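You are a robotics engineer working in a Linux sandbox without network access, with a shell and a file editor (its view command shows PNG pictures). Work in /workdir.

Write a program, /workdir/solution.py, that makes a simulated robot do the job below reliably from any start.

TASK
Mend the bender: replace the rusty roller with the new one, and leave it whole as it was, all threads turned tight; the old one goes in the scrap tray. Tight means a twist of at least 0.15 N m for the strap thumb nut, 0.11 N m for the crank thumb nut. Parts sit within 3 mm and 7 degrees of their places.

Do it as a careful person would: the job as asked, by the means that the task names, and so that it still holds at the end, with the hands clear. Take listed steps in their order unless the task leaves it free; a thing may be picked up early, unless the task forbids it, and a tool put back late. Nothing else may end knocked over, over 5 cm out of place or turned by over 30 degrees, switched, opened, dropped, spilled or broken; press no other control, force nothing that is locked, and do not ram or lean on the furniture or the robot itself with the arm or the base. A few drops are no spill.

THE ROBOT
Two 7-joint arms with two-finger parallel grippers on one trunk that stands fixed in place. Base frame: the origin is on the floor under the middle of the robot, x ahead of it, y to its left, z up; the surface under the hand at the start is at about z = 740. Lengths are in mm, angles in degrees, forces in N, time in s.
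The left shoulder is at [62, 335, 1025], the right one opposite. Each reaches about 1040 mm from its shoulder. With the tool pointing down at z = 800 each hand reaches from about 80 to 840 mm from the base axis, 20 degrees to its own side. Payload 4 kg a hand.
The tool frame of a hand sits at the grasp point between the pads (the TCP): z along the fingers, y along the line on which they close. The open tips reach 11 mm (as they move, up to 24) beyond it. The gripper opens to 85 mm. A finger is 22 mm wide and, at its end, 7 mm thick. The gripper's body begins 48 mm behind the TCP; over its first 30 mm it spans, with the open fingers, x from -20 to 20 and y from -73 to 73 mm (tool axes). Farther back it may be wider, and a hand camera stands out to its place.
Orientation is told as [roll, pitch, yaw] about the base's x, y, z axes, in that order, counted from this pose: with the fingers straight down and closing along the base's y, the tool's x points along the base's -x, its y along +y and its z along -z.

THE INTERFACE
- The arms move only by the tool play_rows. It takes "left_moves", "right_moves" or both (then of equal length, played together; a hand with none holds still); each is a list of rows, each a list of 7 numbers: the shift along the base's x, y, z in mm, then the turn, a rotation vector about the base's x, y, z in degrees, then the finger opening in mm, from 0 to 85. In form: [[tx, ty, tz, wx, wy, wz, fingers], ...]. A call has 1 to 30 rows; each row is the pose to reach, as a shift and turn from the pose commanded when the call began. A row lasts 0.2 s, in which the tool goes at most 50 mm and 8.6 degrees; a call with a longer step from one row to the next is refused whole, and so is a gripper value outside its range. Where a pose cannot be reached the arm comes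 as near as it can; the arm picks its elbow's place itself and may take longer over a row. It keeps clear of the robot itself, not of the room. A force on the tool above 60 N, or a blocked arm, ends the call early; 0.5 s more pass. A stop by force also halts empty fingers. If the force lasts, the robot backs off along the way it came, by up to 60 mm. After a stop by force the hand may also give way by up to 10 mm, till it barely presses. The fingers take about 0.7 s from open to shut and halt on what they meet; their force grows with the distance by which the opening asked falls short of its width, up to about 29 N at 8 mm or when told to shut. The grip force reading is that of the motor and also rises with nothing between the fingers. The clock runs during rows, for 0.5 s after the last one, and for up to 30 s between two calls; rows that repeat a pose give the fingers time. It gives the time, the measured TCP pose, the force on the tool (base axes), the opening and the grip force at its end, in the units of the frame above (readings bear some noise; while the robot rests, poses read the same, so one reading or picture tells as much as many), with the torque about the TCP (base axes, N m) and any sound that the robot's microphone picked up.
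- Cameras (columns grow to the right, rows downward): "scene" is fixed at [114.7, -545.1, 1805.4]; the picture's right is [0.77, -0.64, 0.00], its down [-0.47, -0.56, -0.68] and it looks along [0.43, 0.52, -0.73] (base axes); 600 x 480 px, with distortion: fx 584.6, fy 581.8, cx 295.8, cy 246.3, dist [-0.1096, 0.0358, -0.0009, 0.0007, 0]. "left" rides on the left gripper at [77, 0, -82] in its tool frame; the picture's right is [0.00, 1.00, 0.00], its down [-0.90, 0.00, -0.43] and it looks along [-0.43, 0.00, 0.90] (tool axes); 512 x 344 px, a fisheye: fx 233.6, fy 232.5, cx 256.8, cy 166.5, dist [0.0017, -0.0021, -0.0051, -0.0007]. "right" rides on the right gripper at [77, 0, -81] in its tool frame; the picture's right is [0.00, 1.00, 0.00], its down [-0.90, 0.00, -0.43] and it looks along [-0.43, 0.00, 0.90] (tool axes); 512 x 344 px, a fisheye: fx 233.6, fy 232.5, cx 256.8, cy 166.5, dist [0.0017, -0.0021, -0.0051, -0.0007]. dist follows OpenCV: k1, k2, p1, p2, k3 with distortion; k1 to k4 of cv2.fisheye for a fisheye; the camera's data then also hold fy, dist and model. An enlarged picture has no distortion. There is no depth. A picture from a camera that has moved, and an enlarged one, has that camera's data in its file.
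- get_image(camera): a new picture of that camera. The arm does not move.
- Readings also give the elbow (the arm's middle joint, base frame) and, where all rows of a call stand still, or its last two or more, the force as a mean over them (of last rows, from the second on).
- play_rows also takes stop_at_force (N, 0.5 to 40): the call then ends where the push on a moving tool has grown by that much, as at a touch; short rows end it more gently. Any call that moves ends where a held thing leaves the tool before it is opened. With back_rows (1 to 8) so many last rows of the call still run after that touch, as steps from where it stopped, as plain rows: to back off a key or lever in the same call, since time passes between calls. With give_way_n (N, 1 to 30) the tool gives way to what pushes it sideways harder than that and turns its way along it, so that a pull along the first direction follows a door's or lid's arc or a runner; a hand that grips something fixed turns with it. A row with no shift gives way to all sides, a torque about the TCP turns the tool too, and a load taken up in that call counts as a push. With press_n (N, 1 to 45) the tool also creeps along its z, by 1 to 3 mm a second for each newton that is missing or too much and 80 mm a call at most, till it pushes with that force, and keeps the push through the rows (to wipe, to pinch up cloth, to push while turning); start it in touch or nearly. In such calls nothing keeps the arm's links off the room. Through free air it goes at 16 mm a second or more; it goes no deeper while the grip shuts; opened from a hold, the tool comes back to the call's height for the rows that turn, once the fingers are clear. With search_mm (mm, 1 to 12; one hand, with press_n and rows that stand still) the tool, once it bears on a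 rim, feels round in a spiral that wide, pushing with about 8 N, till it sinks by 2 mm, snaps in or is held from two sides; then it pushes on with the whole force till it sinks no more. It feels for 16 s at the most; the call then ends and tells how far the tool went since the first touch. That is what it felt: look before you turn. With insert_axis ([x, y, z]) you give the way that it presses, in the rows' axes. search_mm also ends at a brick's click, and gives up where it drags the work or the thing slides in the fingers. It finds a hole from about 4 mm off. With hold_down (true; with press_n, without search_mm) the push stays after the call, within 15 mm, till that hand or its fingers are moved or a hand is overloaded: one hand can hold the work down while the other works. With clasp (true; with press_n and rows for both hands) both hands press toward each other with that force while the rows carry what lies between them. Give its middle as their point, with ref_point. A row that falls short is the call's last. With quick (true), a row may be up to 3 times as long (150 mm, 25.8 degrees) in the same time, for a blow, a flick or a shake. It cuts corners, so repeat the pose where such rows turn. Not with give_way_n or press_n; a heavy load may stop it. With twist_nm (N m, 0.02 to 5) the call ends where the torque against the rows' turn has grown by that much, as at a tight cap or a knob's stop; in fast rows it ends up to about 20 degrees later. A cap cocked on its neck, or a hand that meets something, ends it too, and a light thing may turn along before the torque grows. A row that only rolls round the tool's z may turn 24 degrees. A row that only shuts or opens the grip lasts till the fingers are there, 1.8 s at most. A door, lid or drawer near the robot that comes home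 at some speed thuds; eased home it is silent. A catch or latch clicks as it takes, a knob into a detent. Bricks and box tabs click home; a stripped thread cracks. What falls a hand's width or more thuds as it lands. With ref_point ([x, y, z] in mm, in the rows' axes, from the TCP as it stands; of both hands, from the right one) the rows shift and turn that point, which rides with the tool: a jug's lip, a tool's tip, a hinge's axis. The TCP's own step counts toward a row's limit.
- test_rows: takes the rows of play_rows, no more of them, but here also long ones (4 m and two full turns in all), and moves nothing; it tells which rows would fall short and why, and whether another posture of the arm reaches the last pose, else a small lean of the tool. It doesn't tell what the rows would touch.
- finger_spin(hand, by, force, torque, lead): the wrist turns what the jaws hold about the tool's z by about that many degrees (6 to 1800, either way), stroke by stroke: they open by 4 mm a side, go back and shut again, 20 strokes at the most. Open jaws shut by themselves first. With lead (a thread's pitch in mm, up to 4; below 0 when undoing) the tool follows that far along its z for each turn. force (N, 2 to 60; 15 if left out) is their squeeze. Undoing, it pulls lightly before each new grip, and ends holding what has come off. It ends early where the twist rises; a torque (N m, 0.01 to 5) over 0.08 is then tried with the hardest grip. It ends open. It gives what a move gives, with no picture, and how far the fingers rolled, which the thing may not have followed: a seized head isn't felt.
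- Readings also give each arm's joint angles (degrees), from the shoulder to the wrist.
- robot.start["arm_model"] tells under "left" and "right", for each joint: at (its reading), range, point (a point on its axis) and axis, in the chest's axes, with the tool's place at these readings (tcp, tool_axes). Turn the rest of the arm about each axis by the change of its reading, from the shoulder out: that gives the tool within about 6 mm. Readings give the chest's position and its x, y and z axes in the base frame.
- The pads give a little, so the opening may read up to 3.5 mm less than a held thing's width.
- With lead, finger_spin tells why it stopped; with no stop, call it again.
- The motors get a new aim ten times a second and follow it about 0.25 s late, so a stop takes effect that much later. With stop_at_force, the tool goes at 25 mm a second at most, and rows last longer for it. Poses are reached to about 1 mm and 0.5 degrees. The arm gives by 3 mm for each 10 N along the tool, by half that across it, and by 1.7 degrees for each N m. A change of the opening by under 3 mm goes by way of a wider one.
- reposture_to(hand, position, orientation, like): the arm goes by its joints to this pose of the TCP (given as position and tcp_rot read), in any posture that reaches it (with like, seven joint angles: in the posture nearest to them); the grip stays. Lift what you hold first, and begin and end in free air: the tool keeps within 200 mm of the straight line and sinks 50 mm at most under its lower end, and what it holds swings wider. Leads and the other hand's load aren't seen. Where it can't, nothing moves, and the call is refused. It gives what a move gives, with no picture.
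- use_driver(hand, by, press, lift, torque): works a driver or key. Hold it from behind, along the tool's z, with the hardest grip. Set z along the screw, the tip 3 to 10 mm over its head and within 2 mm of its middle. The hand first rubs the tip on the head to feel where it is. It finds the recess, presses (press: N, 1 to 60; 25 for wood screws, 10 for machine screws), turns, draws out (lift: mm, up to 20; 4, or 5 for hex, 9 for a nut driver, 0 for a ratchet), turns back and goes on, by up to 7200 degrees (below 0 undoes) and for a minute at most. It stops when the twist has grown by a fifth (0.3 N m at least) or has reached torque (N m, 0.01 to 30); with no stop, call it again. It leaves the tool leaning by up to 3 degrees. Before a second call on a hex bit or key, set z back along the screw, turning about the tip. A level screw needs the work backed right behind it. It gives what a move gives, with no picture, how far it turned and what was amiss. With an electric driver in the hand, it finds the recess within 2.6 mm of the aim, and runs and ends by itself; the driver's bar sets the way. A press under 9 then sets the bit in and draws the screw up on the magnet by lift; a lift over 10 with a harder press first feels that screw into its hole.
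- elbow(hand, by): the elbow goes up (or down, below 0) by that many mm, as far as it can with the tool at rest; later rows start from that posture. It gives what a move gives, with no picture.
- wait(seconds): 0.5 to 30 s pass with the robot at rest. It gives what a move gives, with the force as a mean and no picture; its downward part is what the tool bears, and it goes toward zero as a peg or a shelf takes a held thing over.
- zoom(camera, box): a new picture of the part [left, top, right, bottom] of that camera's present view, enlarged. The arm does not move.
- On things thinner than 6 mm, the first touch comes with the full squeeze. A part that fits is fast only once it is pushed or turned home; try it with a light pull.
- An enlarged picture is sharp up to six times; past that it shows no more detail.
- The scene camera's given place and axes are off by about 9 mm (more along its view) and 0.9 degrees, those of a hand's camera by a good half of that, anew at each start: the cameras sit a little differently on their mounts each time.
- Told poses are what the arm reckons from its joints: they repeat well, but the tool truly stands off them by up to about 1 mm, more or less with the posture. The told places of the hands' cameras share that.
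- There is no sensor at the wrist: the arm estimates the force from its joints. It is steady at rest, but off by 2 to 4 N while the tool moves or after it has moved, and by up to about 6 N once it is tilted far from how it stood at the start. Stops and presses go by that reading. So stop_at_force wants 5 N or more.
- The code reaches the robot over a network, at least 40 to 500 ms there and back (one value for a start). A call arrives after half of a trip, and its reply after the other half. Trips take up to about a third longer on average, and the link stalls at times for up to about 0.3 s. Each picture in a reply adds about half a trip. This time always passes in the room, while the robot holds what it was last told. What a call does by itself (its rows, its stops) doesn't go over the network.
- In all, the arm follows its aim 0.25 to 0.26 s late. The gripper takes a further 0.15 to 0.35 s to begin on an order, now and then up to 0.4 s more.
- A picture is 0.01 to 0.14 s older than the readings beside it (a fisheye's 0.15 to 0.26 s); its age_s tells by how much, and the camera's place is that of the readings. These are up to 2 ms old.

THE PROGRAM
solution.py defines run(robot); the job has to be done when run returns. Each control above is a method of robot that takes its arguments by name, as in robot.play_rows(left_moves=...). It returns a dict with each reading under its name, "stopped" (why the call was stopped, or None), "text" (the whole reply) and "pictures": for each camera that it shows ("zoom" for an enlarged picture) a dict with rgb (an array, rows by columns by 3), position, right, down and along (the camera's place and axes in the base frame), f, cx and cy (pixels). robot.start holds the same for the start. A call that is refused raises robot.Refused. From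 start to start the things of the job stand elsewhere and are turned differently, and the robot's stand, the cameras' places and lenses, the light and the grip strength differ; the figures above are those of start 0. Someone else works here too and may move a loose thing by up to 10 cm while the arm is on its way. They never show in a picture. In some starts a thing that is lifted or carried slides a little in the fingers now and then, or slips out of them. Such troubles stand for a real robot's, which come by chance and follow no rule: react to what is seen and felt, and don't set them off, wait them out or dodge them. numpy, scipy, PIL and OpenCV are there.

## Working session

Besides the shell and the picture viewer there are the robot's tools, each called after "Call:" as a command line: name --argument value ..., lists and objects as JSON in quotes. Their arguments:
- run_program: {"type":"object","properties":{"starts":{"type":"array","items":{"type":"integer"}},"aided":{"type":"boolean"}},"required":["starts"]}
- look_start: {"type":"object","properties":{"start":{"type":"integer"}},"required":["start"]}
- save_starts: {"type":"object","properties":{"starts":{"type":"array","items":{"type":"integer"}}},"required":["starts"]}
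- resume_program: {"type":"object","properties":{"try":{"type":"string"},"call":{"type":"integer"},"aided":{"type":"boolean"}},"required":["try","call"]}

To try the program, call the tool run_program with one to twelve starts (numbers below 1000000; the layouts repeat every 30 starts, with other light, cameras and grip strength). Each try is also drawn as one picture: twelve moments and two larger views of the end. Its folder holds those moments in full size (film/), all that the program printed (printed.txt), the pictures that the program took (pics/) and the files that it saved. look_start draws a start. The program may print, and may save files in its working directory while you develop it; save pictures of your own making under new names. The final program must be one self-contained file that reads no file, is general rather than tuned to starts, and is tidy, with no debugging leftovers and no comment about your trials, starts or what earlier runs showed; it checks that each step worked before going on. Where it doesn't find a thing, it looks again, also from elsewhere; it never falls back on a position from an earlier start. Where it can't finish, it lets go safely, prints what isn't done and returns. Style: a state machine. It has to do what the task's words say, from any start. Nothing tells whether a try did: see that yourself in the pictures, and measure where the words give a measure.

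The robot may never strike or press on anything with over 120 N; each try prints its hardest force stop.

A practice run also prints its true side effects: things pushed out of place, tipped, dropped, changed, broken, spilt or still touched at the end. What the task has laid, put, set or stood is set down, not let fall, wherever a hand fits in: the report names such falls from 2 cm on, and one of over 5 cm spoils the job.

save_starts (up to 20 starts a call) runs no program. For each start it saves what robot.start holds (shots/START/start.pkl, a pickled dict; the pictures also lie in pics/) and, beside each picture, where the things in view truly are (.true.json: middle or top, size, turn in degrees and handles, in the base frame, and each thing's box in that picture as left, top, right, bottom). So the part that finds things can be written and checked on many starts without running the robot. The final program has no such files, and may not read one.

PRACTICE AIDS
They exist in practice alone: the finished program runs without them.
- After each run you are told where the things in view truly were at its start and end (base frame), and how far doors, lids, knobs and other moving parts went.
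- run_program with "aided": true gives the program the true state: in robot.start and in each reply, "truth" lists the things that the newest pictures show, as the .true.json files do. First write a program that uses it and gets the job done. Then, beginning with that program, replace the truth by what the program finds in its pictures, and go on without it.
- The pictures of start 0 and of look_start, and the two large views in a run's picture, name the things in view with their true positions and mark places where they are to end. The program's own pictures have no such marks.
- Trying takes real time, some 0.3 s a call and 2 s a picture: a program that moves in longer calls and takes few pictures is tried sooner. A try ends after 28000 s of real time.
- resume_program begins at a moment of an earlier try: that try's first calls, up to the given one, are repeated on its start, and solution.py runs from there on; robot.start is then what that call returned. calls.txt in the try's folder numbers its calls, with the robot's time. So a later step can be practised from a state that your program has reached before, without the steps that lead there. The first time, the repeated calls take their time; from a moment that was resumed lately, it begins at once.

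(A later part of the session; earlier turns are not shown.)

Call:
run_program --starts '[12,13,15,17,18,19,20,21,22,23,24,25]' --aided true

```text
start 12: the program ran to its end; ended at 1120 s after 432 calls; force stops 0; side effects: none; picture: runs/026_start12/film.png
truly, at the start (base frame, mm): guide roller middle [513.0, 190.0, 780.0], turned -90.0 degrees; guide roller middle [513.0, 130.0, 780.0], turned -90.0 degrees; new roller middle [418.0, 244.0, 766.0], turned -50.0 degrees; top strap middle [546.0, 160.0, 798.0], turned -90.0 degrees; bender crank middle [516.0, 160.0, 843.0], turned 180.0 degrees; strap thumb nut middle [546.0, 218.0, 809.0], turned -90.0 degrees; strap thumb nut middle [546.0, 102.0, 809.0], turned -90.0 degrees; crank thumb nut middle [546.0, 160.0, 846.0], turned -90.0 degrees; rusty roller middle [546.0, 160.0, 798.0], turned -90.0 degrees; tray top [606.0, -93.0, 744.0], turned -60.0 degrees; scrap tray middle [606.0, -93.0, 755.0], turned -60.0 degrees
truly, at the end (base frame, mm): guide roller middle [513.0, 190.0, 780.0], turned -90.0 degrees; guide roller middle [513.0, 130.0, 780.0], turned -90.0 degrees; new roller middle [546.0, 160.0, 798.0], turned -54.0 degrees; top strap middle [514.0, 230.0, 787.0], turned -44.0 degrees; bender crank middle [411.0, -5.0, 759.0], turned -120.0 degrees; strap thumb nut middle [454.0, 168.0, 747.0], turned -142.0 degrees; strap thumb nut middle [409.0, 101.0, 747.0], turned 169.0 degrees; crank thumb nut middle [487.0, -21.0, 747.0], turned 144.0 degrees; rusty roller middle [606.0, -93.0, 770.0], turned -106.0 degrees; tray top [606.0, -93.0, 744.0], turned -60.0 degrees; leaflet middle [868.0, 130.0, 873.0], turned -97.0 degrees; scrap tray middle [606.0,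 -93.0, 755.0], turned -60.0 degrees
Not done: top strap, right strap thumb nut, left strap thumb nut, crank, crank thumb nut.
END t 1119.9 calls 432 mishaps 8 elbow (465.0, 'c109') cpu 204

start 13: the program ran to its end; ended at 813 s after 290 calls; force stops 0; side effects: none; picture: runs/026_start13/film.png
truly, at the start (base frame, mm): guide roller middle [514.0, 140.0, 780.0], turned -90.0 degrees; guide roller middle [514.0, 80.0, 780.0], turned -90.0 degrees; new roller middle [644.0, 44.0, 766.0], turned -77.0 degrees; top strap middle [546.0, 110.0, 798.0], turned -90.0 degrees; bender crank middle [516.0, 110.0, 843.0], turned 180.0 degrees; strap thumb nut middle [546.0, 168.0, 809.0], turned -90.0 degrees; strap thumb nut middle [546.0, 52.0, 809.0], turned -90.0 degrees; crank thumb nut middle [546.0, 110.0, 846.0], turned -90.0 degrees; rusty roller middle [546.0, 110.0, 798.0], turned -90.0 degrees; tray top [651.0, -108.0, 744.0], turned -89.0 degrees; scrap tray middle [651.0, -108.0, 755.0], turned -89.0 degrees
truly, at the end (base frame, mm): guide roller middle [514.0, 140.0, 780.0], turned -90.0 degrees; guide roller middle [514.0, 80.0, 780.0], turned -90.0 degrees; new roller middle [644.0, 44.0, 766.0], turned -77.0 degrees; top strap middle [546.0, 110.0, 798.0], turned -90.0 degrees; bender crank middle [124.0, 203.0, 54.0], turned -79.0 degrees; strap thumb nut middle [546.0, 168.0, 809.0], turned -90.0 degrees; strap thumb nut middle [546.0, 52.0, 809.0], turned -90.0 degrees; crank thumb nut middle [486.0, -70.0, 747.0], turned 140.0 degrees; rusty roller middle [546.0, 110.0, 798.0], turned -90.0 degrees; tray top [651.0, -108.0, 744.0], turned -89.0 degrees; scrap tray middle [651.0, -108.0, 755.0], turned -89.0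 degrees; leaflet middle [885.0, 169.0, 873.0], turned -105.0 degrees
Not done: rusty roller, new roller, top strap, right strap thumb nut, left strap thumb nut, crank, crank thumb nut.
END t 813.3 calls 290 mishaps 3 elbow (410.1, 'c2') cpu 270

start 15: the program ran to its end; ended at 831 s after 397 calls; force stops 0; side effects: none; picture: runs/026_start15/film.png
truly, at the start (base frame, mm): guide roller middle [513.0, 140.0, 780.0], turned -90.0 degrees; guide roller middle [513.0, 80.0, 780.0], turned -90.0 degrees; new roller middle [531.0, -77.0, 766.0], turned -145.0 degrees; top strap middle [546.0, 110.0, 798.0], turned -90.0 degrees; bender crank middle [516.0, 110.0, 843.0], turned 180.0 degrees; strap thumb nut middle [546.0, 168.0, 809.0], turned -90.0 degrees; strap thumb nut middle [546.0, 52.0, 809.0], turned -90.0 degrees; crank thumb nut middle [546.0, 110.0, 846.0], turned -90.0 degrees; rusty roller middle [546.0, 110.0, 798.0], turned -90.0 degrees; tray top [640.0, -61.0, 744.0], turned -88.0 degrees; scrap tray middle [640.0, -61.0, 755.0], turned -88.0 degrees; ukulele neck block middle [688.0, -290.0, 766.0], turned -90.0 degrees; leaflet middle [839.0, 228.0, 873.0], turned -98.0 degrees
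truly, at the end (base frame, mm): guide roller middle [513.0, 140.0, 780.0], turned -90.0 degrees; guide roller middle [513.0, 80.0, 780.0], turned -90.0 degrees; new roller middle [531.0, -77.0, 766.0], turned -145.0 degrees; top strap middle [546.0, 110.0, 798.0], turned -90.0 degrees; bender crank middle [380.0, 200.0, 751.0], turned 83.0 degrees; strap thumb nut middle [546.0, 168.0, 809.0], turned -90.0 degrees; strap thumb nut middle [546.0, 52.0, 809.0], turned -90.0 degrees; crank thumb nut middle [441.0, -55.0, 747.0], turned 138.0 degrees; rusty roller middle [546.0, 110.0, 798.0], turned -90.0 degrees; tray top [640.0, -61.0, 744.0], turned -88.0 degrees; scrap tray middle [640.0, -61.0, 755.0], turned -88.0 degrees
Not done: rusty roller, new roller, top strap, right strap thumb nut, left strap thumb nut, crank, crank thumb nut.
END t 831.4 calls 397 mishaps 1 elbow (383.0, 'c44') cpu 201

start 17: the program ran to its end; ended at 1155 s after 355 calls; force stops 0; side effects: fb crank on the floor; picture: runs/026_start17/film.png
truly, at the start (base frame, mm): guide roller middle [514.0, 140.0, 780.0], turned -90.0 degrees; guide roller middle [514.0, 80.0, 780.0], turned -90.0 degrees; new roller middle [512.0, -38.0, 766.0], turned 123.0 degrees; top strap middle [546.0, 110.0, 798.0], turned -90.0 degrees; bender crank middle [516.0, 110.0, 843.0], turned 180.0 degrees; strap thumb nut middle [546.0, 168.0, 809.0], turned -90.0 degrees; strap thumb nut middle [546.0, 52.0, 809.0], turned -90.0 degrees; crank thumb nut middle [546.0, 110.0, 846.0], turned -90.0 degrees; rusty roller middle [546.0, 110.0, 798.0], turned -90.0 degrees; tray top [652.0, 22.0, 744.0], turned -93.0 degrees; scrap tray middle [652.0, 22.0, 755.0], turned -93.0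 degrees; ukulele neck block middle [688.0, -290.0, 766.0], turned -90.0 degrees
truly, at the end (base frame, mm): guide roller middle [514.0, 140.0, 780.0], turned -90.0 degrees; guide roller middle [514.0, 80.0, 780.0], turned -90.0 degrees; new roller middle [512.0, -38.0, 766.0], turned 123.0 degrees; top strap middle [546.0, 110.0, 798.0], turned -90.0 degrees; bender crank middle [241.0, 194.0, 11.0], turned 163.0 degrees; strap thumb nut middle [546.0, 168.0, 809.0], turned -90.0 degrees; strap thumb nut middle [546.0, 52.0, 809.0], turned -90.0 degrees; crank thumb nut middle [386.0, 24.0, 747.0], turned -52.0 degrees; rusty roller middle [546.0, 110.0, 798.0], turned -90.0 degrees; tray top [652.0, 22.0, 744.0], turned -93.0 degrees; scrap tray middle [652.0, 22.0, 755.0], turned -93.0 degrees; leaflet middle [885.0, 163.0, 873.0], turned -107.0 degrees
Not done: rusty roller, new roller, top strap, right strap thumb nut, left strap thumb nut, crank, crank thumb nut.
END t 1155.2 calls 355 mishaps 4 elbow (378.9, 'c46') cpu 390

start 18: the program ran to its end; ended at 604 s after 222 calls; force stops 0; side effects: none; picture: runs/026_start18/film.png
truly, at the start (base frame, mm): guide roller middle [613.0, 140.0, 780.0], turned -90.0 degrees; guide roller middle [613.0, 80.0, 780.0], turned -90.0 degrees; new roller middle [716.0, 113.0, 766.0], turned -10.0 degrees; top strap middle [646.0, 110.0, 798.0], turned -90.0 degrees; bender crank middle [616.0, 110.0, 843.0], turned 180.0 degrees; strap thumb nut middle [646.0, 168.0, 809.0], turned -90.0 degrees; strap thumb nut middle [646.0, 52.0, 809.0], turned -90.0 degrees; crank thumb nut middle [646.0, 110.0, 846.0], turned -90.0 degrees; rusty roller middle [646.0, 110.0, 798.0], turned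 -90.0 degrees; tray top [727.0, -97.0, 744.0], turned -89.0 degrees
truly, at the end (base frame, mm): guide roller middle [613.0, 140.0, 780.0], turned -90.0 degrees; guide roller middle [613.0, 80.0, 780.0], turned -90.0 degrees; new roller middle [716.0, 113.0, 766.0], turned -10.0 degrees; top strap middle [646.0, 110.0, 798.0], turned -90.0 degrees; bender crank middle [616.0, 109.0, 843.0], turned -177.0 degrees; strap thumb nut middle [646.0, 168.0, 809.0], turned -90.0 degrees; strap thumb nut middle [646.0, 52.0, 809.0], turned -90.0 degrees; crank thumb nut middle [636.0, 73.0, 812.0], turned -48.0 degrees; rusty roller middle [646.0, 110.0, 798.0], turned -90.0 degrees; tray top [727.0, -97.0, 744.0], turned -89.0 degrees; leaflet middle [975.0, 249.0, 873.0], turned -75.0 degrees
Not done: rusty roller, new roller, top strap, right strap thumb nut, left strap thumb nut, crank, crank thumb nut.
END t 603.9 calls 222 mishaps 7 elbow (350.0, 'c123') cpu 162

start 19: the program ran to its end; ended at 1516 s after 688 calls; force stops 0; side effects: none; picture: runs/026_start19/film.png
truly, at the start (base frame, mm): guide roller middle [464.0, 190.0, 780.0], turned -90.0 degrees; guide roller middle [464.0, 130.0, 780.0], turned -90.0 degrees; new roller middle [494.0, 6.0, 766.0], turned -59.0 degrees; top strap middle [496.0, 160.0, 798.0], turned -90.0 degrees; bender crank middle [466.0, 160.0, 843.0], turned 180.0 degrees; strap thumb nut middle [496.0, 218.0, 809.0], turned -90.0 degrees; strap thumb nut middle [496.0, 102.0, 809.0], turned -90.0 degrees; crank thumb nut middle [496.0, 160.0, 846.0], turned -90.0 degrees; rusty roller middle [496.0, 160.0, 798.0], turned -90.0 degrees; tray top [609.0, -42.0, 744.0], turned -78.0 degrees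; scrap tray middle [609.0, -42.0, 755.0], turned -78.0 degrees; ukulele neck block middle [638.0, -240.0, 766.0], turned -90.0 degrees; bridge plate middle [718.0, -240.0, 751.0], turned -90.0 degrees; bridge plate rest middle [718.0, -240.0, 744.0], turned -90.0 degrees
truly, at the end (base frame, mm): guide roller middle [464.0, 190.0, 780.0], turned -90.0 degrees; guide roller middle [464.0, 130.0, 780.0], turned -90.0 degrees; new roller middle [496.0, 160.0, 798.0], turned -45.0 degrees; top strap middle [496.0, 159.0, 798.0], turned 90.0 degrees; bender crank middle [467.0, 159.0, 844.0], turned -179.0 degrees; strap thumb nut middle [496.0, 218.0, 809.0], turned 164.0 degrees; strap thumb nut middle [496.0, 102.0, 809.0], turned -66.0 degrees; crank thumb nut middle [496.0, 160.0, 846.0], turned 179.0 degrees; rusty roller middle [615.0, -49.0, 761.0], turned 175.0 degrees; tray top [609.0, -42.0, 744.0], turned -78.0 degrees; scrap tray middle [609.0, -42.0, 755.0], turned -78.0 degrees
END t 1515.9 calls 688 mishaps 7 elbow (477.0, 'c116') cpu 165

start 20: the program ran to its end; ended at 1118 s after 429 calls; force stops 0; side effects: fb top on the floor; picture: runs/026_start20/film.png
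truly, at the start (base frame, mm): guide roller middle [514.0, 140.0, 780.0], turned -90.0 degrees; guide roller middle [514.0, 80.0, 780.0], turned -90.0 degrees; new roller middle [469.0, 262.0, 766.0], turned 99.0 degrees; top strap middle [546.0, 110.0, 798.0], turned -90.0 degrees; bender crank middle [516.0, 110.0, 843.0], turned 180.0 degrees; strap thumb nut middle [546.0, 168.0, 809.0], turned -90.0 degrees; strap thumb nut middle [546.0, 52.0, 809.0], turned -90.0 degrees; crank thumb nut middle [546.0, 110.0, 846.0], turned -90.0 degrees; rusty roller middle [546.0, 110.0, 798.0], turned -90.0 degrees; tray top [613.0, -97.0, 744.0], turned -89.0 degrees; scrap tray middle [613.0, -97.0, 755.0], turned -89.0 degrees; ukulele neck block middle [688.0, -290.0, 766.0], turned -90.0 degrees
truly, at the end (base frame, mm): guide roller middle [514.0, 140.0, 780.0], turned -90.0 degrees; guide roller middle [514.0, 80.0, 780.0], turned -90.0 degrees; new roller middle [546.0, 110.0, 798.0], turned 75.0 degrees; top strap middle [402.0, 122.0, 744.0], turned -53.0 degrees; bender crank middle [471.0, -85.0, 759.0], turned -120.0 degrees; strap thumb nut middle [546.0, 275.0, 747.0], turned 178.0 degrees; strap thumb nut middle [412.0, -41.0, 747.0], turned 156.0 degrees; crank thumb nut middle [278.0, 70.0, 7.0], turned -91.0 degrees; rusty roller middle [614.0, -97.0, 770.0], turned -150.0 degrees; tray top [613.0, -97.0, 744.0], turned -89.0 degrees; ukulele neck block middle [688.0, -290.0, 766.0], turned -90.0 degrees; scrap tray middle [613.0, -97.0, 755.0], turned -89.0 degrees; bridge plate middle [768.0, -290.0, 751.0], turned -90.0 degrees; bridge plate rest middle [768.0, -290.0, 744.0], turned -90.0 degrees; ukulele end block middle [848.0, -290.0,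 769.0], turned -90.0 degrees
Not done: top strap, right strap thumb nut, left strap thumb nut, crank, crank thumb nut.
END t 1118.1 calls 429 mishaps 9 elbow (426.0, 'c164') cpu 248

start 21: the program ran to its end; ended at 2098 s after 859 calls; force stops 0; side effects: none; picture: runs/026_start21/film.png
truly, at the start (base frame, mm): guide roller middle [614.0, 190.0, 780.0], turned -90.0 degrees; guide roller middle [614.0, 130.0, 780.0], turned -90.0 degrees; new roller middle [563.0, 350.0, 766.0], turned 165.0 degrees; top strap middle [646.0, 160.0, 798.0], turned -90.0 degrees; bender crank middle [616.0, 160.0, 843.0], turned 180.0 degrees; strap thumb nut middle [646.0, 218.0, 809.0], turned -90.0 degrees; strap thumb nut middle [646.0, 102.0, 809.0], turned -90.0 degrees; crank thumb nut middle [646.0, 160.0, 846.0], turned -90.0 degrees; rusty roller middle [646.0, 160.0, 798.0], turned -90.0 degrees; tray top [662.0, -27.0, 744.0], turned -96.0 degrees; scrap tray middle [662.0, -27.0, 755.0], turned -96.0 degrees
truly, at the end (base frame, mm): guide roller middle [614.0, 190.0, 780.0], turned -90.0 degrees; guide roller middle [614.0, 130.0, 780.0], turned -90.0 degrees; new roller middle [646.0, 160.0, 798.0], turned 140.0 degrees; top strap middle [646.0, 160.0, 798.0], turned -90.0 degrees; bender crank middle [617.0, 160.0, 844.0], turned -180.0 degrees; strap thumb nut middle [646.0, 218.0, 809.0], turned -62.0 degrees; strap thumb nut middle [646.0, 102.0, 809.0], turned -61.0 degrees; crank thumb nut middle [646.0, 160.0, 846.0], turned -175.0 degrees; rusty roller middle [662.0, -27.0, 770.0], turned -100.0 degrees; tray top [662.0, -27.0, 744.0], turned -96.0 degrees; leaflet middle [922.0, 292.0, 873.0], turned -85.0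 degrees; scrap tray middle [662.0, -27.0, 755.0], turned -96.0 degrees; ukulele neck block middle [788.0, -240.0, 766.0], turned -90.0 degrees
Not done: crank.
END t 2098.3 calls 859 mishaps 9 elbow (426.9, 'c380') cpu 373

start 22: the program ran to its end; ended at 1935 s after 862 calls; force stops 0; side effects: none; picture: runs/026_start22/film.png
truly, at the start (base frame, mm): guide roller middle [464.0, 190.0, 780.0], turned -90.0 degrees; guide roller middle [464.0, 130.0, 780.0], turned -90.0 degrees; new roller middle [352.0, 180.0, 766.0], turned 96.0 degrees; top strap middle [496.0, 160.0, 798.0], turned -90.0 degrees; bender crank middle [466.0, 160.0, 843.0], turned 180.0 degrees; strap thumb nut middle [496.0, 218.0, 809.0], turned -90.0 degrees; strap thumb nut middle [496.0, 102.0, 809.0], turned -90.0 degrees; crank thumb nut middle [496.0, 160.0, 846.0], turned -90.0 degrees; rusty roller middle [496.0, 160.0, 798.0], turned -90.0 degrees; tray top [494.0, -70.0, 744.0], turned -109.0 degrees; scrap tray middle [494.0, -70.0, 755.0], turned -109.0 degrees; ukulele neck block middle [638.0, -240.0, 766.0], turned -90.0 degrees
truly, at the end (base frame, mm): guide roller middle [464.0, 190.0, 780.0], turned -90.0 degrees; guide roller middle [464.0, 130.0, 780.0], turned -90.0 degrees; new roller middle [496.0, 160.0, 798.0], turned 104.0 degrees; top strap middle [496.0, 159.0, 798.0], turned 90.0 degrees; bender crank middle [411.0, 355.0, 751.0], turned 86.0 degrees; strap thumb nut middle [496.0, 218.0, 809.0], turned 5.0 degrees; strap thumb nut middle [496.0, 102.0, 809.0], turned -60.0 degrees; crank thumb nut middle [364.0, 103.0, 747.0], turned 147.0 degrees; rusty roller middle [494.0, -70.0, 770.0], turned -111.0 degrees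; tray top [495.0, -70.0, 744.0], turned -109.0 degrees
Not done: crank, crank thumb nut.
END t 1935.4 calls 862 mishaps 6 elbow (479.0, 'c117') cpu 341

start 23: the program ran to its end; ended at 1976 s after 816 calls; force stops 0; side effects: fb crank on the floor; picture: runs/026_start23/film.png
truly, at the start (base frame, mm): guide roller middle [613.0, 240.0, 780.0], turned -90.0 degrees; guide roller middle [613.0, 180.0, 780.0], turned -90.0 degrees; new roller middle [733.0, 121.0, 766.0], turned 21.0 degrees; top strap middle [646.0, 210.0, 798.0], turned -90.0 degrees; bender crank middle [616.0, 210.0, 843.0], turned 180.0 degrees; strap thumb nut middle [646.0, 268.0, 809.0], turned -90.0 degrees; strap thumb nut middle [646.0, 152.0, 809.0], turned -90.0 degrees; crank thumb nut middle [646.0, 210.0, 846.0], turned -90.0 degrees; rusty roller middle [646.0, 210.0, 798.0], turned -90.0 degrees; tray top [644.0, -3.0, 744.0], turned -63.0 degrees; scrap tray middle [644.0, -3.0, 755.0], turned -63.0 degrees
truly, at the end (base frame, mm): guide roller middle [613.0, 240.0, 780.0], turned -90.0 degrees; guide roller middle [613.0, 180.0, 780.0], turned -90.0 degrees; new roller middle [646.0, 210.0, 798.0], turned -51.0 degrees; top strap middle [646.0, 209.0, 798.0], turned 90.0 degrees; bender crank middle [86.0, 421.0, 11.0], turned -29.0 degrees; strap thumb nut middle [646.0, 268.0, 809.0], turned -81.0 degrees; strap thumb nut middle [646.0, 152.0, 809.0], turned -53.0 degrees; crank thumb nut middle [511.0, 149.0, 747.0], turned 137.0 degrees; rusty roller middle [648.0, -2.0, 770.0], turned -97.0 degrees; tray top [644.0, -3.0, 744.0], turned -63.0 degrees; leaflet middle [962.0, 241.0, 873.0], turned -94.0 degrees
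Not done: crank, crank thumb nut.
END t 1976.2 calls 816 mishaps 6 elbow (467.9, 'c710') cpu 292

start 24: the program ran to its end; ended at 503 s after 188 calls; force stops 0; side effects: none; picture: runs/026_start24/film.png
truly, at the start (base frame, mm): guide roller middle [614.0, 240.0, 780.0], turned -90.0 degrees; guide roller middle [614.0, 180.0, 780.0], turned -90.0 degrees; new roller middle [820.0, 198.0, 766.0], turned 112.0 degrees; top strap middle [646.0, 210.0, 798.0], turned -90.0 degrees; bender crank middle [616.0, 210.0, 843.0], turned 180.0 degrees; strap thumb nut middle [646.0, 268.0, 809.0], turned -90.0 degrees; strap thumb nut middle [646.0, 152.0, 809.0], turned -90.0 degrees; crank thumb nut middle [646.0, 210.0, 846.0], turned -90.0 degrees; rusty roller middle [646.0, 210.0, 798.0], turned -90.0 degrees; tray top [723.0, 37.0, 744.0], turned -58.0 degrees; scrap tray middle [723.0, 37.0, 755.0], turned -58.0 degrees; ukulele neck block middle [788.0, -190.0, 766.0], turned -90.0 degrees
truly, at the end (base frame, mm): guide roller middle [614.0, 240.0, 780.0], turned -90.0 degrees; guide roller middle [614.0, 180.0, 780.0], turned -90.0 degrees; new roller middle [820.0, 198.0, 766.0], turned 112.0 degrees; top strap middle [646.0, 210.0, 798.0], turned -90.0 degrees; bender crank middle [557.0, 44.0, 759.0], turned 180.0 degrees; strap thumb nut middle [646.0, 268.0, 809.0], turned -90.0 degrees; strap thumb nut middle [646.0, 152.0, 809.0], turned -90.0 degrees; crank thumb nut middle [623.0, 172.0, 804.0], turned -7.0 degrees; rusty roller middle [646.0, 210.0, 798.0], turned -90.0 degrees; tray top [723.0, 37.0, 744.0], turned -58.0 degrees; ukulele neck block middle [788.0, -190.0, 766.0], turned -90.0 degrees; bridge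 plate middle [868.0, -190.0, 751.0], turned -90.0 degrees; bridge plate rest middle [868.0, -190.0, 744.0], turned -90.0 degrees; scrap tray middle [723.0, 37.0, 755.0], turned -58.0 degrees; ukulele end block middle [948.0, -190.0, 769.0], turned -90.0 degrees
Not done: rusty roller, new roller, top strap, right strap thumb nut, left strap thumb nut, crank, crank thumb nut.
END t 502.5 calls 188 mishaps 7 elbow (419.1, 'c53') cpu 109

start 25: the program ran to its end; ended at 2268 s after 831 calls; force stops 0; side effects: fb nut0 on the floor; fb nut1 on the floor; picture: runs/026_start25/film.png
truly, at the start (base frame, mm): guide roller middle [414.0, 190.0, 780.0], turned -90.0 degrees; guide roller middle [414.0, 130.0, 780.0], turned -90.0 degrees; new roller middle [578.0, 137.0, 766.0], turned -75.0 degrees; top strap middle [446.0, 160.0, 798.0], turned -90.0 degrees; bender crank middle [416.0, 160.0, 843.0], turned 180.0 degrees; strap thumb nut middle [446.0, 218.0, 809.0], turned -90.0 degrees; strap thumb nut middle [446.0, 102.0, 809.0], turned -90.0 degrees; crank thumb nut middle [446.0, 160.0, 846.0], turned -90.0 degrees; rusty roller middle [446.0, 160.0, 798.0], turned -90.0 degrees; tray top [471.0, -42.0, 744.0], turned -109.0 degrees; scrap tray middle [471.0, -42.0, 755.0], turned -109.0 degrees; ukulele neck block middle [588.0, -240.0, 766.0], turned -90.0 degrees; bridge plate middle [668.0, -240.0, 751.0], turned -90.0 degrees; bridge plate rest middle [668.0, -240.0, 744.0], turned -90.0 degrees; leaflet middle [764.0, 170.0, 873.0], turned -102.0 degrees
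truly, at the end (base frame, mm): guide roller middle [414.0, 190.0, 780.0], turned -90.0 degrees; guide roller middle [414.0, 130.0, 780.0], turned -90.0 degrees; new roller middle [446.0, 160.0, 798.0], turned 177.0 degrees; top strap middle [465.0, 308.0, 744.0], turned 161.0 degrees; bender crank middle [309.0, 174.0, 759.0], turned -116.0 degrees; crank thumb nut middle [341.0, -3.0, 747.0], turned 168.0 degrees; rusty roller middle [471.0, -42.0, 770.0], turned -109.0 degrees; tray top [471.0, -42.0, 744.0], turned -109.0 degrees; scrap tray middle [471.0, -42.0, 755.0], turned -109.0 degrees; leaflet middle [805.0, 181.0, 873.0], turned -102.0 degrees; ukulele neck block middle [588.0, -240.0, 766.0], turned -90.0 degrees
Not done: top strap, right strap thumb nut, left strap thumb nut, crank, crank thumb nut.
END t 2267.7 calls 831 mishaps 14 elbow (485.1, 'c113') cpu 729
```

```bash
cd /workdir; for s in 12 13 15 17 18 19 20 21 22 23 24 25; do echo "== $s"; grep 'DROP\|Mishap\|Trace\|Error\|leant\|s c[0-9]* drag' runs/026_start$s/log.txt | grep -v 'on purpose' | sed 's/thumb //; s/^[0-9]*s c[0-9]* //' | uniq -c | cut -c6-90 | tr '\n' ';'; echo; done
```

```text
== 12
 1 DROP left strap nut 97; 1 Mishap: the right strap nut slipped out of the fingers.; 1 Mishap: the top strap slipped out of the fingers.; 1 DROP top strap 37; 1 Mishap: the top strap is not where it was.; 1 Mishap: the fingers missed the top strap.; 1 Mishap: the top strap is not where it was.; 1 Mishap: the top strap is not to be seen.;
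== 13
 1 DROP crank 87; 2 Mishap: the crank is not to be seen.;
== 15
 1 DROP crank 18;
== 17
 1 DROP crank 112; 1 Mishap: the crank is not to be seen.; 1 Mishap: the crank is not where it was.; 1 Mishap: the crank is not to be seen.;
== 18
 1 DROP crank nut 49; 2 Mishap: the crank nut is not where it was.; 1 Mishap: the fingers missed the crank nut.; 3 Mishap: the crank nut is not where it was.;
== 19
 1 DROP crank nut 98; 1 DROP top strap 17; 1 DROP rusty roller 48; 2 Mishap: the arm fell short.; 1 DROP top strap 37; 1 DROP left strap nut 83;
== 20
 1 DROP crank nut 79; 5 Mishap: the crank nut is not where it was.; 1 DROP top strap 95; 1 DROP rusty roller 100; 1 Mishap: the crank nut is not where it was.;
== 21
 1 DROP top strap 120; 1 Mishap: the new roller is not where it was.; 1 DROP crank 23; 1 DROP crank nut 63; 1 Mishap: the crank could not be made out.; 4 Mishap: the crank is not where it was.;
== 22
 1 DROP crank nut 89; 1 DROP top strap 98; 1 DROP rusty roller 22; 1 DROP top strap 52; 1 DROP left strap nut 12; 1 drag left strap nut; 1 DROP crank 43;
== 23
 1 DROP crank 92; 1 Mishap: the arm was stopped (stopped in row 2 (left hand): the held thing left the; 1 Mishap: the top strap is not where it was.; 1 DROP top strap 49; 1 DROP crank 86; 1 Mishap: the crank is not where it was.;
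== 24
 1 DROP crank nut 24; 6 Mishap: the crank nut is not where it was.;
== 25
 1 Mishap: the arm was stopped (stopped in row 12 (left hand): the held thing left th; 1 DROP left strap nut 16; 1 DROP right strap nut 111; 1 Mishap: the top strap slipped out of the fingers.; 1 DROP top strap 98; 1 DROP rusty roller 31; 3 Mishap: the right strap nut is not where it was.; 1 DROP new roller 83; 1 Mishap: the arm fell short.; 2 Mishap: the right strap nut is not where it was.; 1 Mishap: the right strap nut is not to be seen.;
```

```bash
cd /workdir && f() { grep -v '^[0-9]*s c[0-9]* \(get_clear\|survey\|lift\)\|    search\|likely\|x1 ' runs/026_start$1/log.txt | sed -n "/DROP $2/,\$p" | cut -c1-165 | head -$3; }; echo == 15; f 15 crank 42; echo == 22; f 22 'crank 43' 30
```

```text
== 15
DROP crank 18
Mishap: dropped on purpose.
    make#17 x2 crank met 0.68 at [357.7,43.5,751.9] tilt 88 err [-0.8,0.1,1.6] dyaw 1.3 tilt 88
228s c95 take crank
    see#18 crank met 0.68 at [357.5,43.8,751.9] yaw 27.8 tilt 88 err [-0.7,0.2,1.6] dyaw 0.8 tilt 88
    see#19 crank met 0.81 at [357.3,43.6,751.9] yaw 27.7 tilt 88 err [-0.9,0.1,1.6] dyaw 0.7 tilt 88
    grip lean 10 width 17.7 off [-0.1,0.0,0.2,-0.1,-0.0,0.5] wj [21.0,15.0,-51.0,210.0] j [16.0,38.0,-20.0,122.0,27.0,15.0,5.0] e 267.1
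250s c105 park crank
    down lean -35 rest 43 off [0.1,0.2,-0.8,-0.2,0.3,-0.2] wj [8.0,72.0,4.0,279.0] j [-1.0,51.0,-16.0,89.0,2.0,75.0,-14.0] e 340.0
    make#22 x2 crank met 0.65 at [397.3,168.0,751.9] tilt 88 err [-0.0,-0.4,1.6] dyaw -0.2 tilt 88
275s c118 take crank
    see#23 crank met 0.56 at [397.2,168.5,751.9] yaw 86.6 tilt 88 err [-0.0,0.1,1.6] dyaw -0.4 tilt 88
    see#24 crank met 0.70 at [396.8,167.7,751.9] yaw 86.1 tilt 88 err [-0.1,-0.5,1.6] dyaw -0.9 tilt 88
    grip lean -0 width 17.1 off [0.0,-0.4,0.1,-0.1,0.1,-0.5] wj [-0.0,19.0,15.0,264.0] j [11.0,33.0,-8.0,128.0,13.0,19.0,-26.0] e 291.1
297s c128 park crank
    down lean -35 rest 53 off [-0.5,-0.4,0.0,0.2,-0.2,0.1] wj [6.0,89.0,3.0,118.0] j [27.0,62.0,-18.0,62.0,8.0,92.0,-12.0] e 167.1
    make#27 x2 crank met 0.62 at [387.8,-11.7,751.9] tilt 88 err [-0.2,-0.2,1.6] dyaw 0.2 tilt 88
320s c141 take crank
    see#28 crank met 0.69 at [387.9,-11.2,751.9] yaw 59.8 tilt 88 err [-0.6,0.3,1.6] dyaw 0.8 tilt 88
    see#29 crank met 0.77 at [387.7,-11.5,751.9] yaw 58.9 tilt 88 err [-0.2,0.1,1.6] dyaw -0.1 tilt 88
    grip lean 10 width 17.7 off [-0.5,-0.5,0.5,-0.4,0.0,0.1] wj [-8.0,15.0,18.0,171.0] j [36.0,37.0,-6.0,120.0,21.0,15.0,-30.0] e 187.8
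342s c151 park crank
    down lean -35 rest 43 off [0.2,0.0,-0.6,0.2,0.1,-0.1] wj [8.0,72.0,4.0,279.0] j [1.0,50.0,-14.0,89.0,1.0,75.0,-13.0] e 330.0
    make#32 x2 crank met 0.70 at [398.6,169.3,751.9] tilt 88 err [-0.3,0.1,1.6] dyaw 0.0 tilt 88
366s c164 take crank
    see#33 crank met 0.57 at [398.4,169.9,751.9] yaw 86.0 tilt 88 err [-0.4,0.7,1.6] dyaw -0.0 tilt 88
    see#34 crank met 0.70 at [398.4,168.9,751.9] yaw 85.4 tilt 88 err [-0.1,-0.1,1.6] dyaw -0.6 tilt 88
    grip lean -0 width 17.1 off [-0.1,0.2,0.1,0.0,0.0,0.0] wj [-0.0,19.0,14.0,265.0] j [12.0,33.0,-7.0,128.0,11.0,19.0,-24.0] e 288.9
388s c174 park crank
    down lean -35 rest 53 off [0.0,0.1,-0.9,-0.3,-0.2,0.2] wj [6.0,89.0,3.0,118.0] j [27.0,62.0,-17.0,63.0,7.0,91.0,-11.0] e 165.7
    make#37 x2 crank met 0.65 at [391.9,-14.6,751.9] tilt 88 err [-0.8,0.0,1.6] dyaw -0.0 tilt 88
411s c187 take crank
    see#38 crank met 0.69 at [392.0,-14.5,751.9] yaw 57.4 tilt 88 err [-0.9,0.1,1.6] dyaw 0.4 tilt 88
    see#39 crank met 0.79 at [391.5,-14.9,751.9] yaw 57.1 tilt 88 err [-1.3,-0.3,1.6] dyaw 0.1 tilt 88
    grip lean 10 width 17.7 off [0.5,0.1,0.2,-0.3,0.1,-0.3] wj [-5.0,15.0,13.0,171.0] j [32.0,38.0,-10.0,118.0,26.0,16.0,-32.0] e 198.9
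432s c197 park crank
    down lean -35 rest 43 off [-0.9,0.7,-0.8,0.1,0.4,-0.0] wj [8.0,72.0,4.0,279.0] j [-1.0,51.0,-18.0,89.0,3.0,75.0,-15.0] e 343.0
    make#42 x2 crank met 0.63 at [397.9,169.1,751.9] tilt 88 err [-0.4,-0.4,1.6] dyaw -0.1 tilt 88
456s c210 take crank
    see#43 crank met 0.66 at [397.8,169.2,751.9] yaw 86.6 tilt 88 err [-0.4,-0.1,1.6] dyaw -0.4 tilt 88
    see#44 crank met 0.73 at [397.4,169.0,751.9] yaw 86.1 tilt 88 err [-0.6,-0.3,1.6] dyaw -0.9 tilt 88
    grip lean -0 width 17.1 off [0.9,0.1,0.1,0.1,0.2,0.1] wj [-0.0,19.0,15.0,265.0] j [12.0,33.0,-7.0,128.0,11.0,20.0,-25.0] e 287.9
== 22
DROP crank 43
Mishap: dropped on purpose.
    make#99 x2 crank met 0.00 at [496.9,161.1,837.0] tilt 0 err [152.4,-21.9,106.0] dyaw -70.0 tilt 88
    make#101 x2 crank met 0.58 at [383.5,149.7,751.9] tilt 88 err [1.4,1.4,1.6] dyaw -1.0 tilt 88
1335s c576 take crank
    see#102 crank met 0.63 at [383.3,149.7,751.9] yaw 68.8 tilt 88 err [1.3,1.4,1.6] dyaw -1.2 tilt 88
    see#103 crank met 0.79 at [383.2,149.7,751.9] yaw 69.4 tilt 88 err [0.9,1.3,1.6] dyaw -0.6 tilt 88
    grip lean -0 width 17.1 off [-0.3,-0.4,0.1,-0.1,-0.3,0.0] wj [-0.0,21.0,-1.0,256.0] j [5.0,35.0,-19.0,126.0,29.0,22.0,-27.0] e 313.0
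1359s c587 park crank
    down lean -35 rest 53 off [-0.4,0.7,0.1,-0.1,-0.2,-0.3] wj [-2.0,83.0,-8.0,385.0] j [-18.0,58.0,-20.0,72.0,16.0,88.0,-2.0] e 447.9
    make#106 x2 crank met 0.69 at [475.0,340.8,751.9] tilt 88 err [0.7,1.4,1.6] dyaw 0.8 tilt 88
1384s c600 take crank
    see#107 crank met 0.69 at [474.7,340.6,751.9] yaw 86.7 tilt 88 err [0.4,1.2,1.6] dyaw 0.7 tilt 88
    see#108 crank met 0.77 at [474.4,340.5,751.9] yaw 85.3 tilt 88 err [0.9,1.5,1.6] dyaw -0.7 tilt 88
    grip lean -0 width 17.1 off [0.2,0.4,0.4,-0.1,0.1,0.1] wj [-0.0,28.0,-13.0,379.0] j [-17.0,38.0,-9.0,115.0,11.0,28.0,4.0] e 410.9
1406s c610 park crank
    down lean -35 rest 53 off [0.3,0.8,-0.1,0.0,-0.2,-0.2] wj [-13.0,66.0,-17.0,306.0] j [-3.0,47.0,-12.0,99.0,20.0,71.0,10.0] e 353.9
    make#111 x2 crank met 0.63 at [356.5,310.5,751.9] tilt 88 err [0.3,2.0,1.6] dyaw 1.4 tilt 88
1431s c623 take crank
    see#112 crank met 0.67 at [356.1,310.3,751.9] yaw 58.8 tilt 88 err [0.3,1.9,1.6] dyaw 0.8 tilt 88
    see#113 crank met 0.83 at [356.3,310.0,751.9] yaw 58.1 tilt 88 err [0.9,1.6,1.6] dyaw 0.1 tilt 88
    grip lean -0 width 17.1 off [-0.2,0.2,0.3,0.1,0.2,-0.2] wj [-0.0,17.0,-39.0,365.0] j [-16.0,32.0,-10.0,132.0,18.0,17.0,22.0] e 398.1
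1454s c633 park crank
    down lean -35 rest 53 off [-0.2,0.3,-0.4,0.1,-0.2,0.0] wj [-2.0,81.0,-8.0,386.0] j [-12.0,55.0,-5.0,77.0,6.0,84.0,6.0] e 404.1
    make#116 x2 crank met 0.67 at [468.3,341.0,751.9] tilt 88 err [-0.3,1.4,1.6] dyaw 1.3 tilt 88
1479s c646 take crank
    see#117 crank met 0.72 at [468.2,340.8,751.9] yaw 87.0 tilt 88 err [-0.2,1.3,1.6] dyaw 1.0 tilt 88
    see#118 crank met 0.79 at [468.1,340.8,751.9] yaw 85.7 tilt 88 err [0.3,1.7,1.6] dyaw -0.3 tilt 88
    grip lean -0 width 17.7 off [-0.3,0.5,0.1,0.1,0.2,-0.0] wj [-0.0,27.0,-13.0,379.0] j [-18.0,37.0,-9.0,116.0,12.0,27.0,2.0] e 412.1
1501s c656 park crank
```

```bash
cd /workdir && ls && ls dev && wc -l src/* && cat dev/build.sh && ls runs 2>/dev/null | tail; ls -d */ 
```

```text
dev
pics
runs
shots
solution.py
src
start0
a.png
b.png
build.sh
cal1.pkl
cal4.pkl
cal5.pkl
cal9.pkl
dropposes.pkl
drops.py
ed.py
hooks.py
lg.py
lib0.py
lib1.py
m0.png
m12.png
m18.png
m24.png
m6.png
mech.py
mont.py
o1
o2
ortho.py
ov.py
rep.sh
rep2.sh
show.py
sol.py
src_v1
src_v2
src_v3
t1.py
t10.py
t11.py
t12.py
t13.py
t14.py
t15.py
t2.py
t3.py
t4.py
t5.py
t6.py
t7.py
t8.py
t9.py
tab.py
vt.py
x1.py
x2.py
x3.py
x4.py
x5.py
   30 src/0_head.py
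  187 src/a_geom.py
  221 src/b_view.py
  107 src/c_things.py
  144 src/d_arm.py
  402 src/e_scene.py
  471 src/f_job.py
 1562 total
#!/bin/bash
cd /workdir
cat src/0_head.py src/a_geom.py src/b_view.py src/c_things.py src/d_arm.py src/e_scene.py src/f_job.py > dev/sol.py
if [ "$1" = final ]; then cp dev/sol.py solution.py; else cat dev/sol.py dev/hooks.py $2 > solution.py; fi
python3 -c "import ast;ast.parse(open('solution.py').read())" && wc -l solution.py
026_start15
026_start17
026_start18
026_start19
026_start20
026_start21
026_start22
026_start23
026_start24
026_start25
dev/
pics/
runs/
shots/
src/
start0/
```

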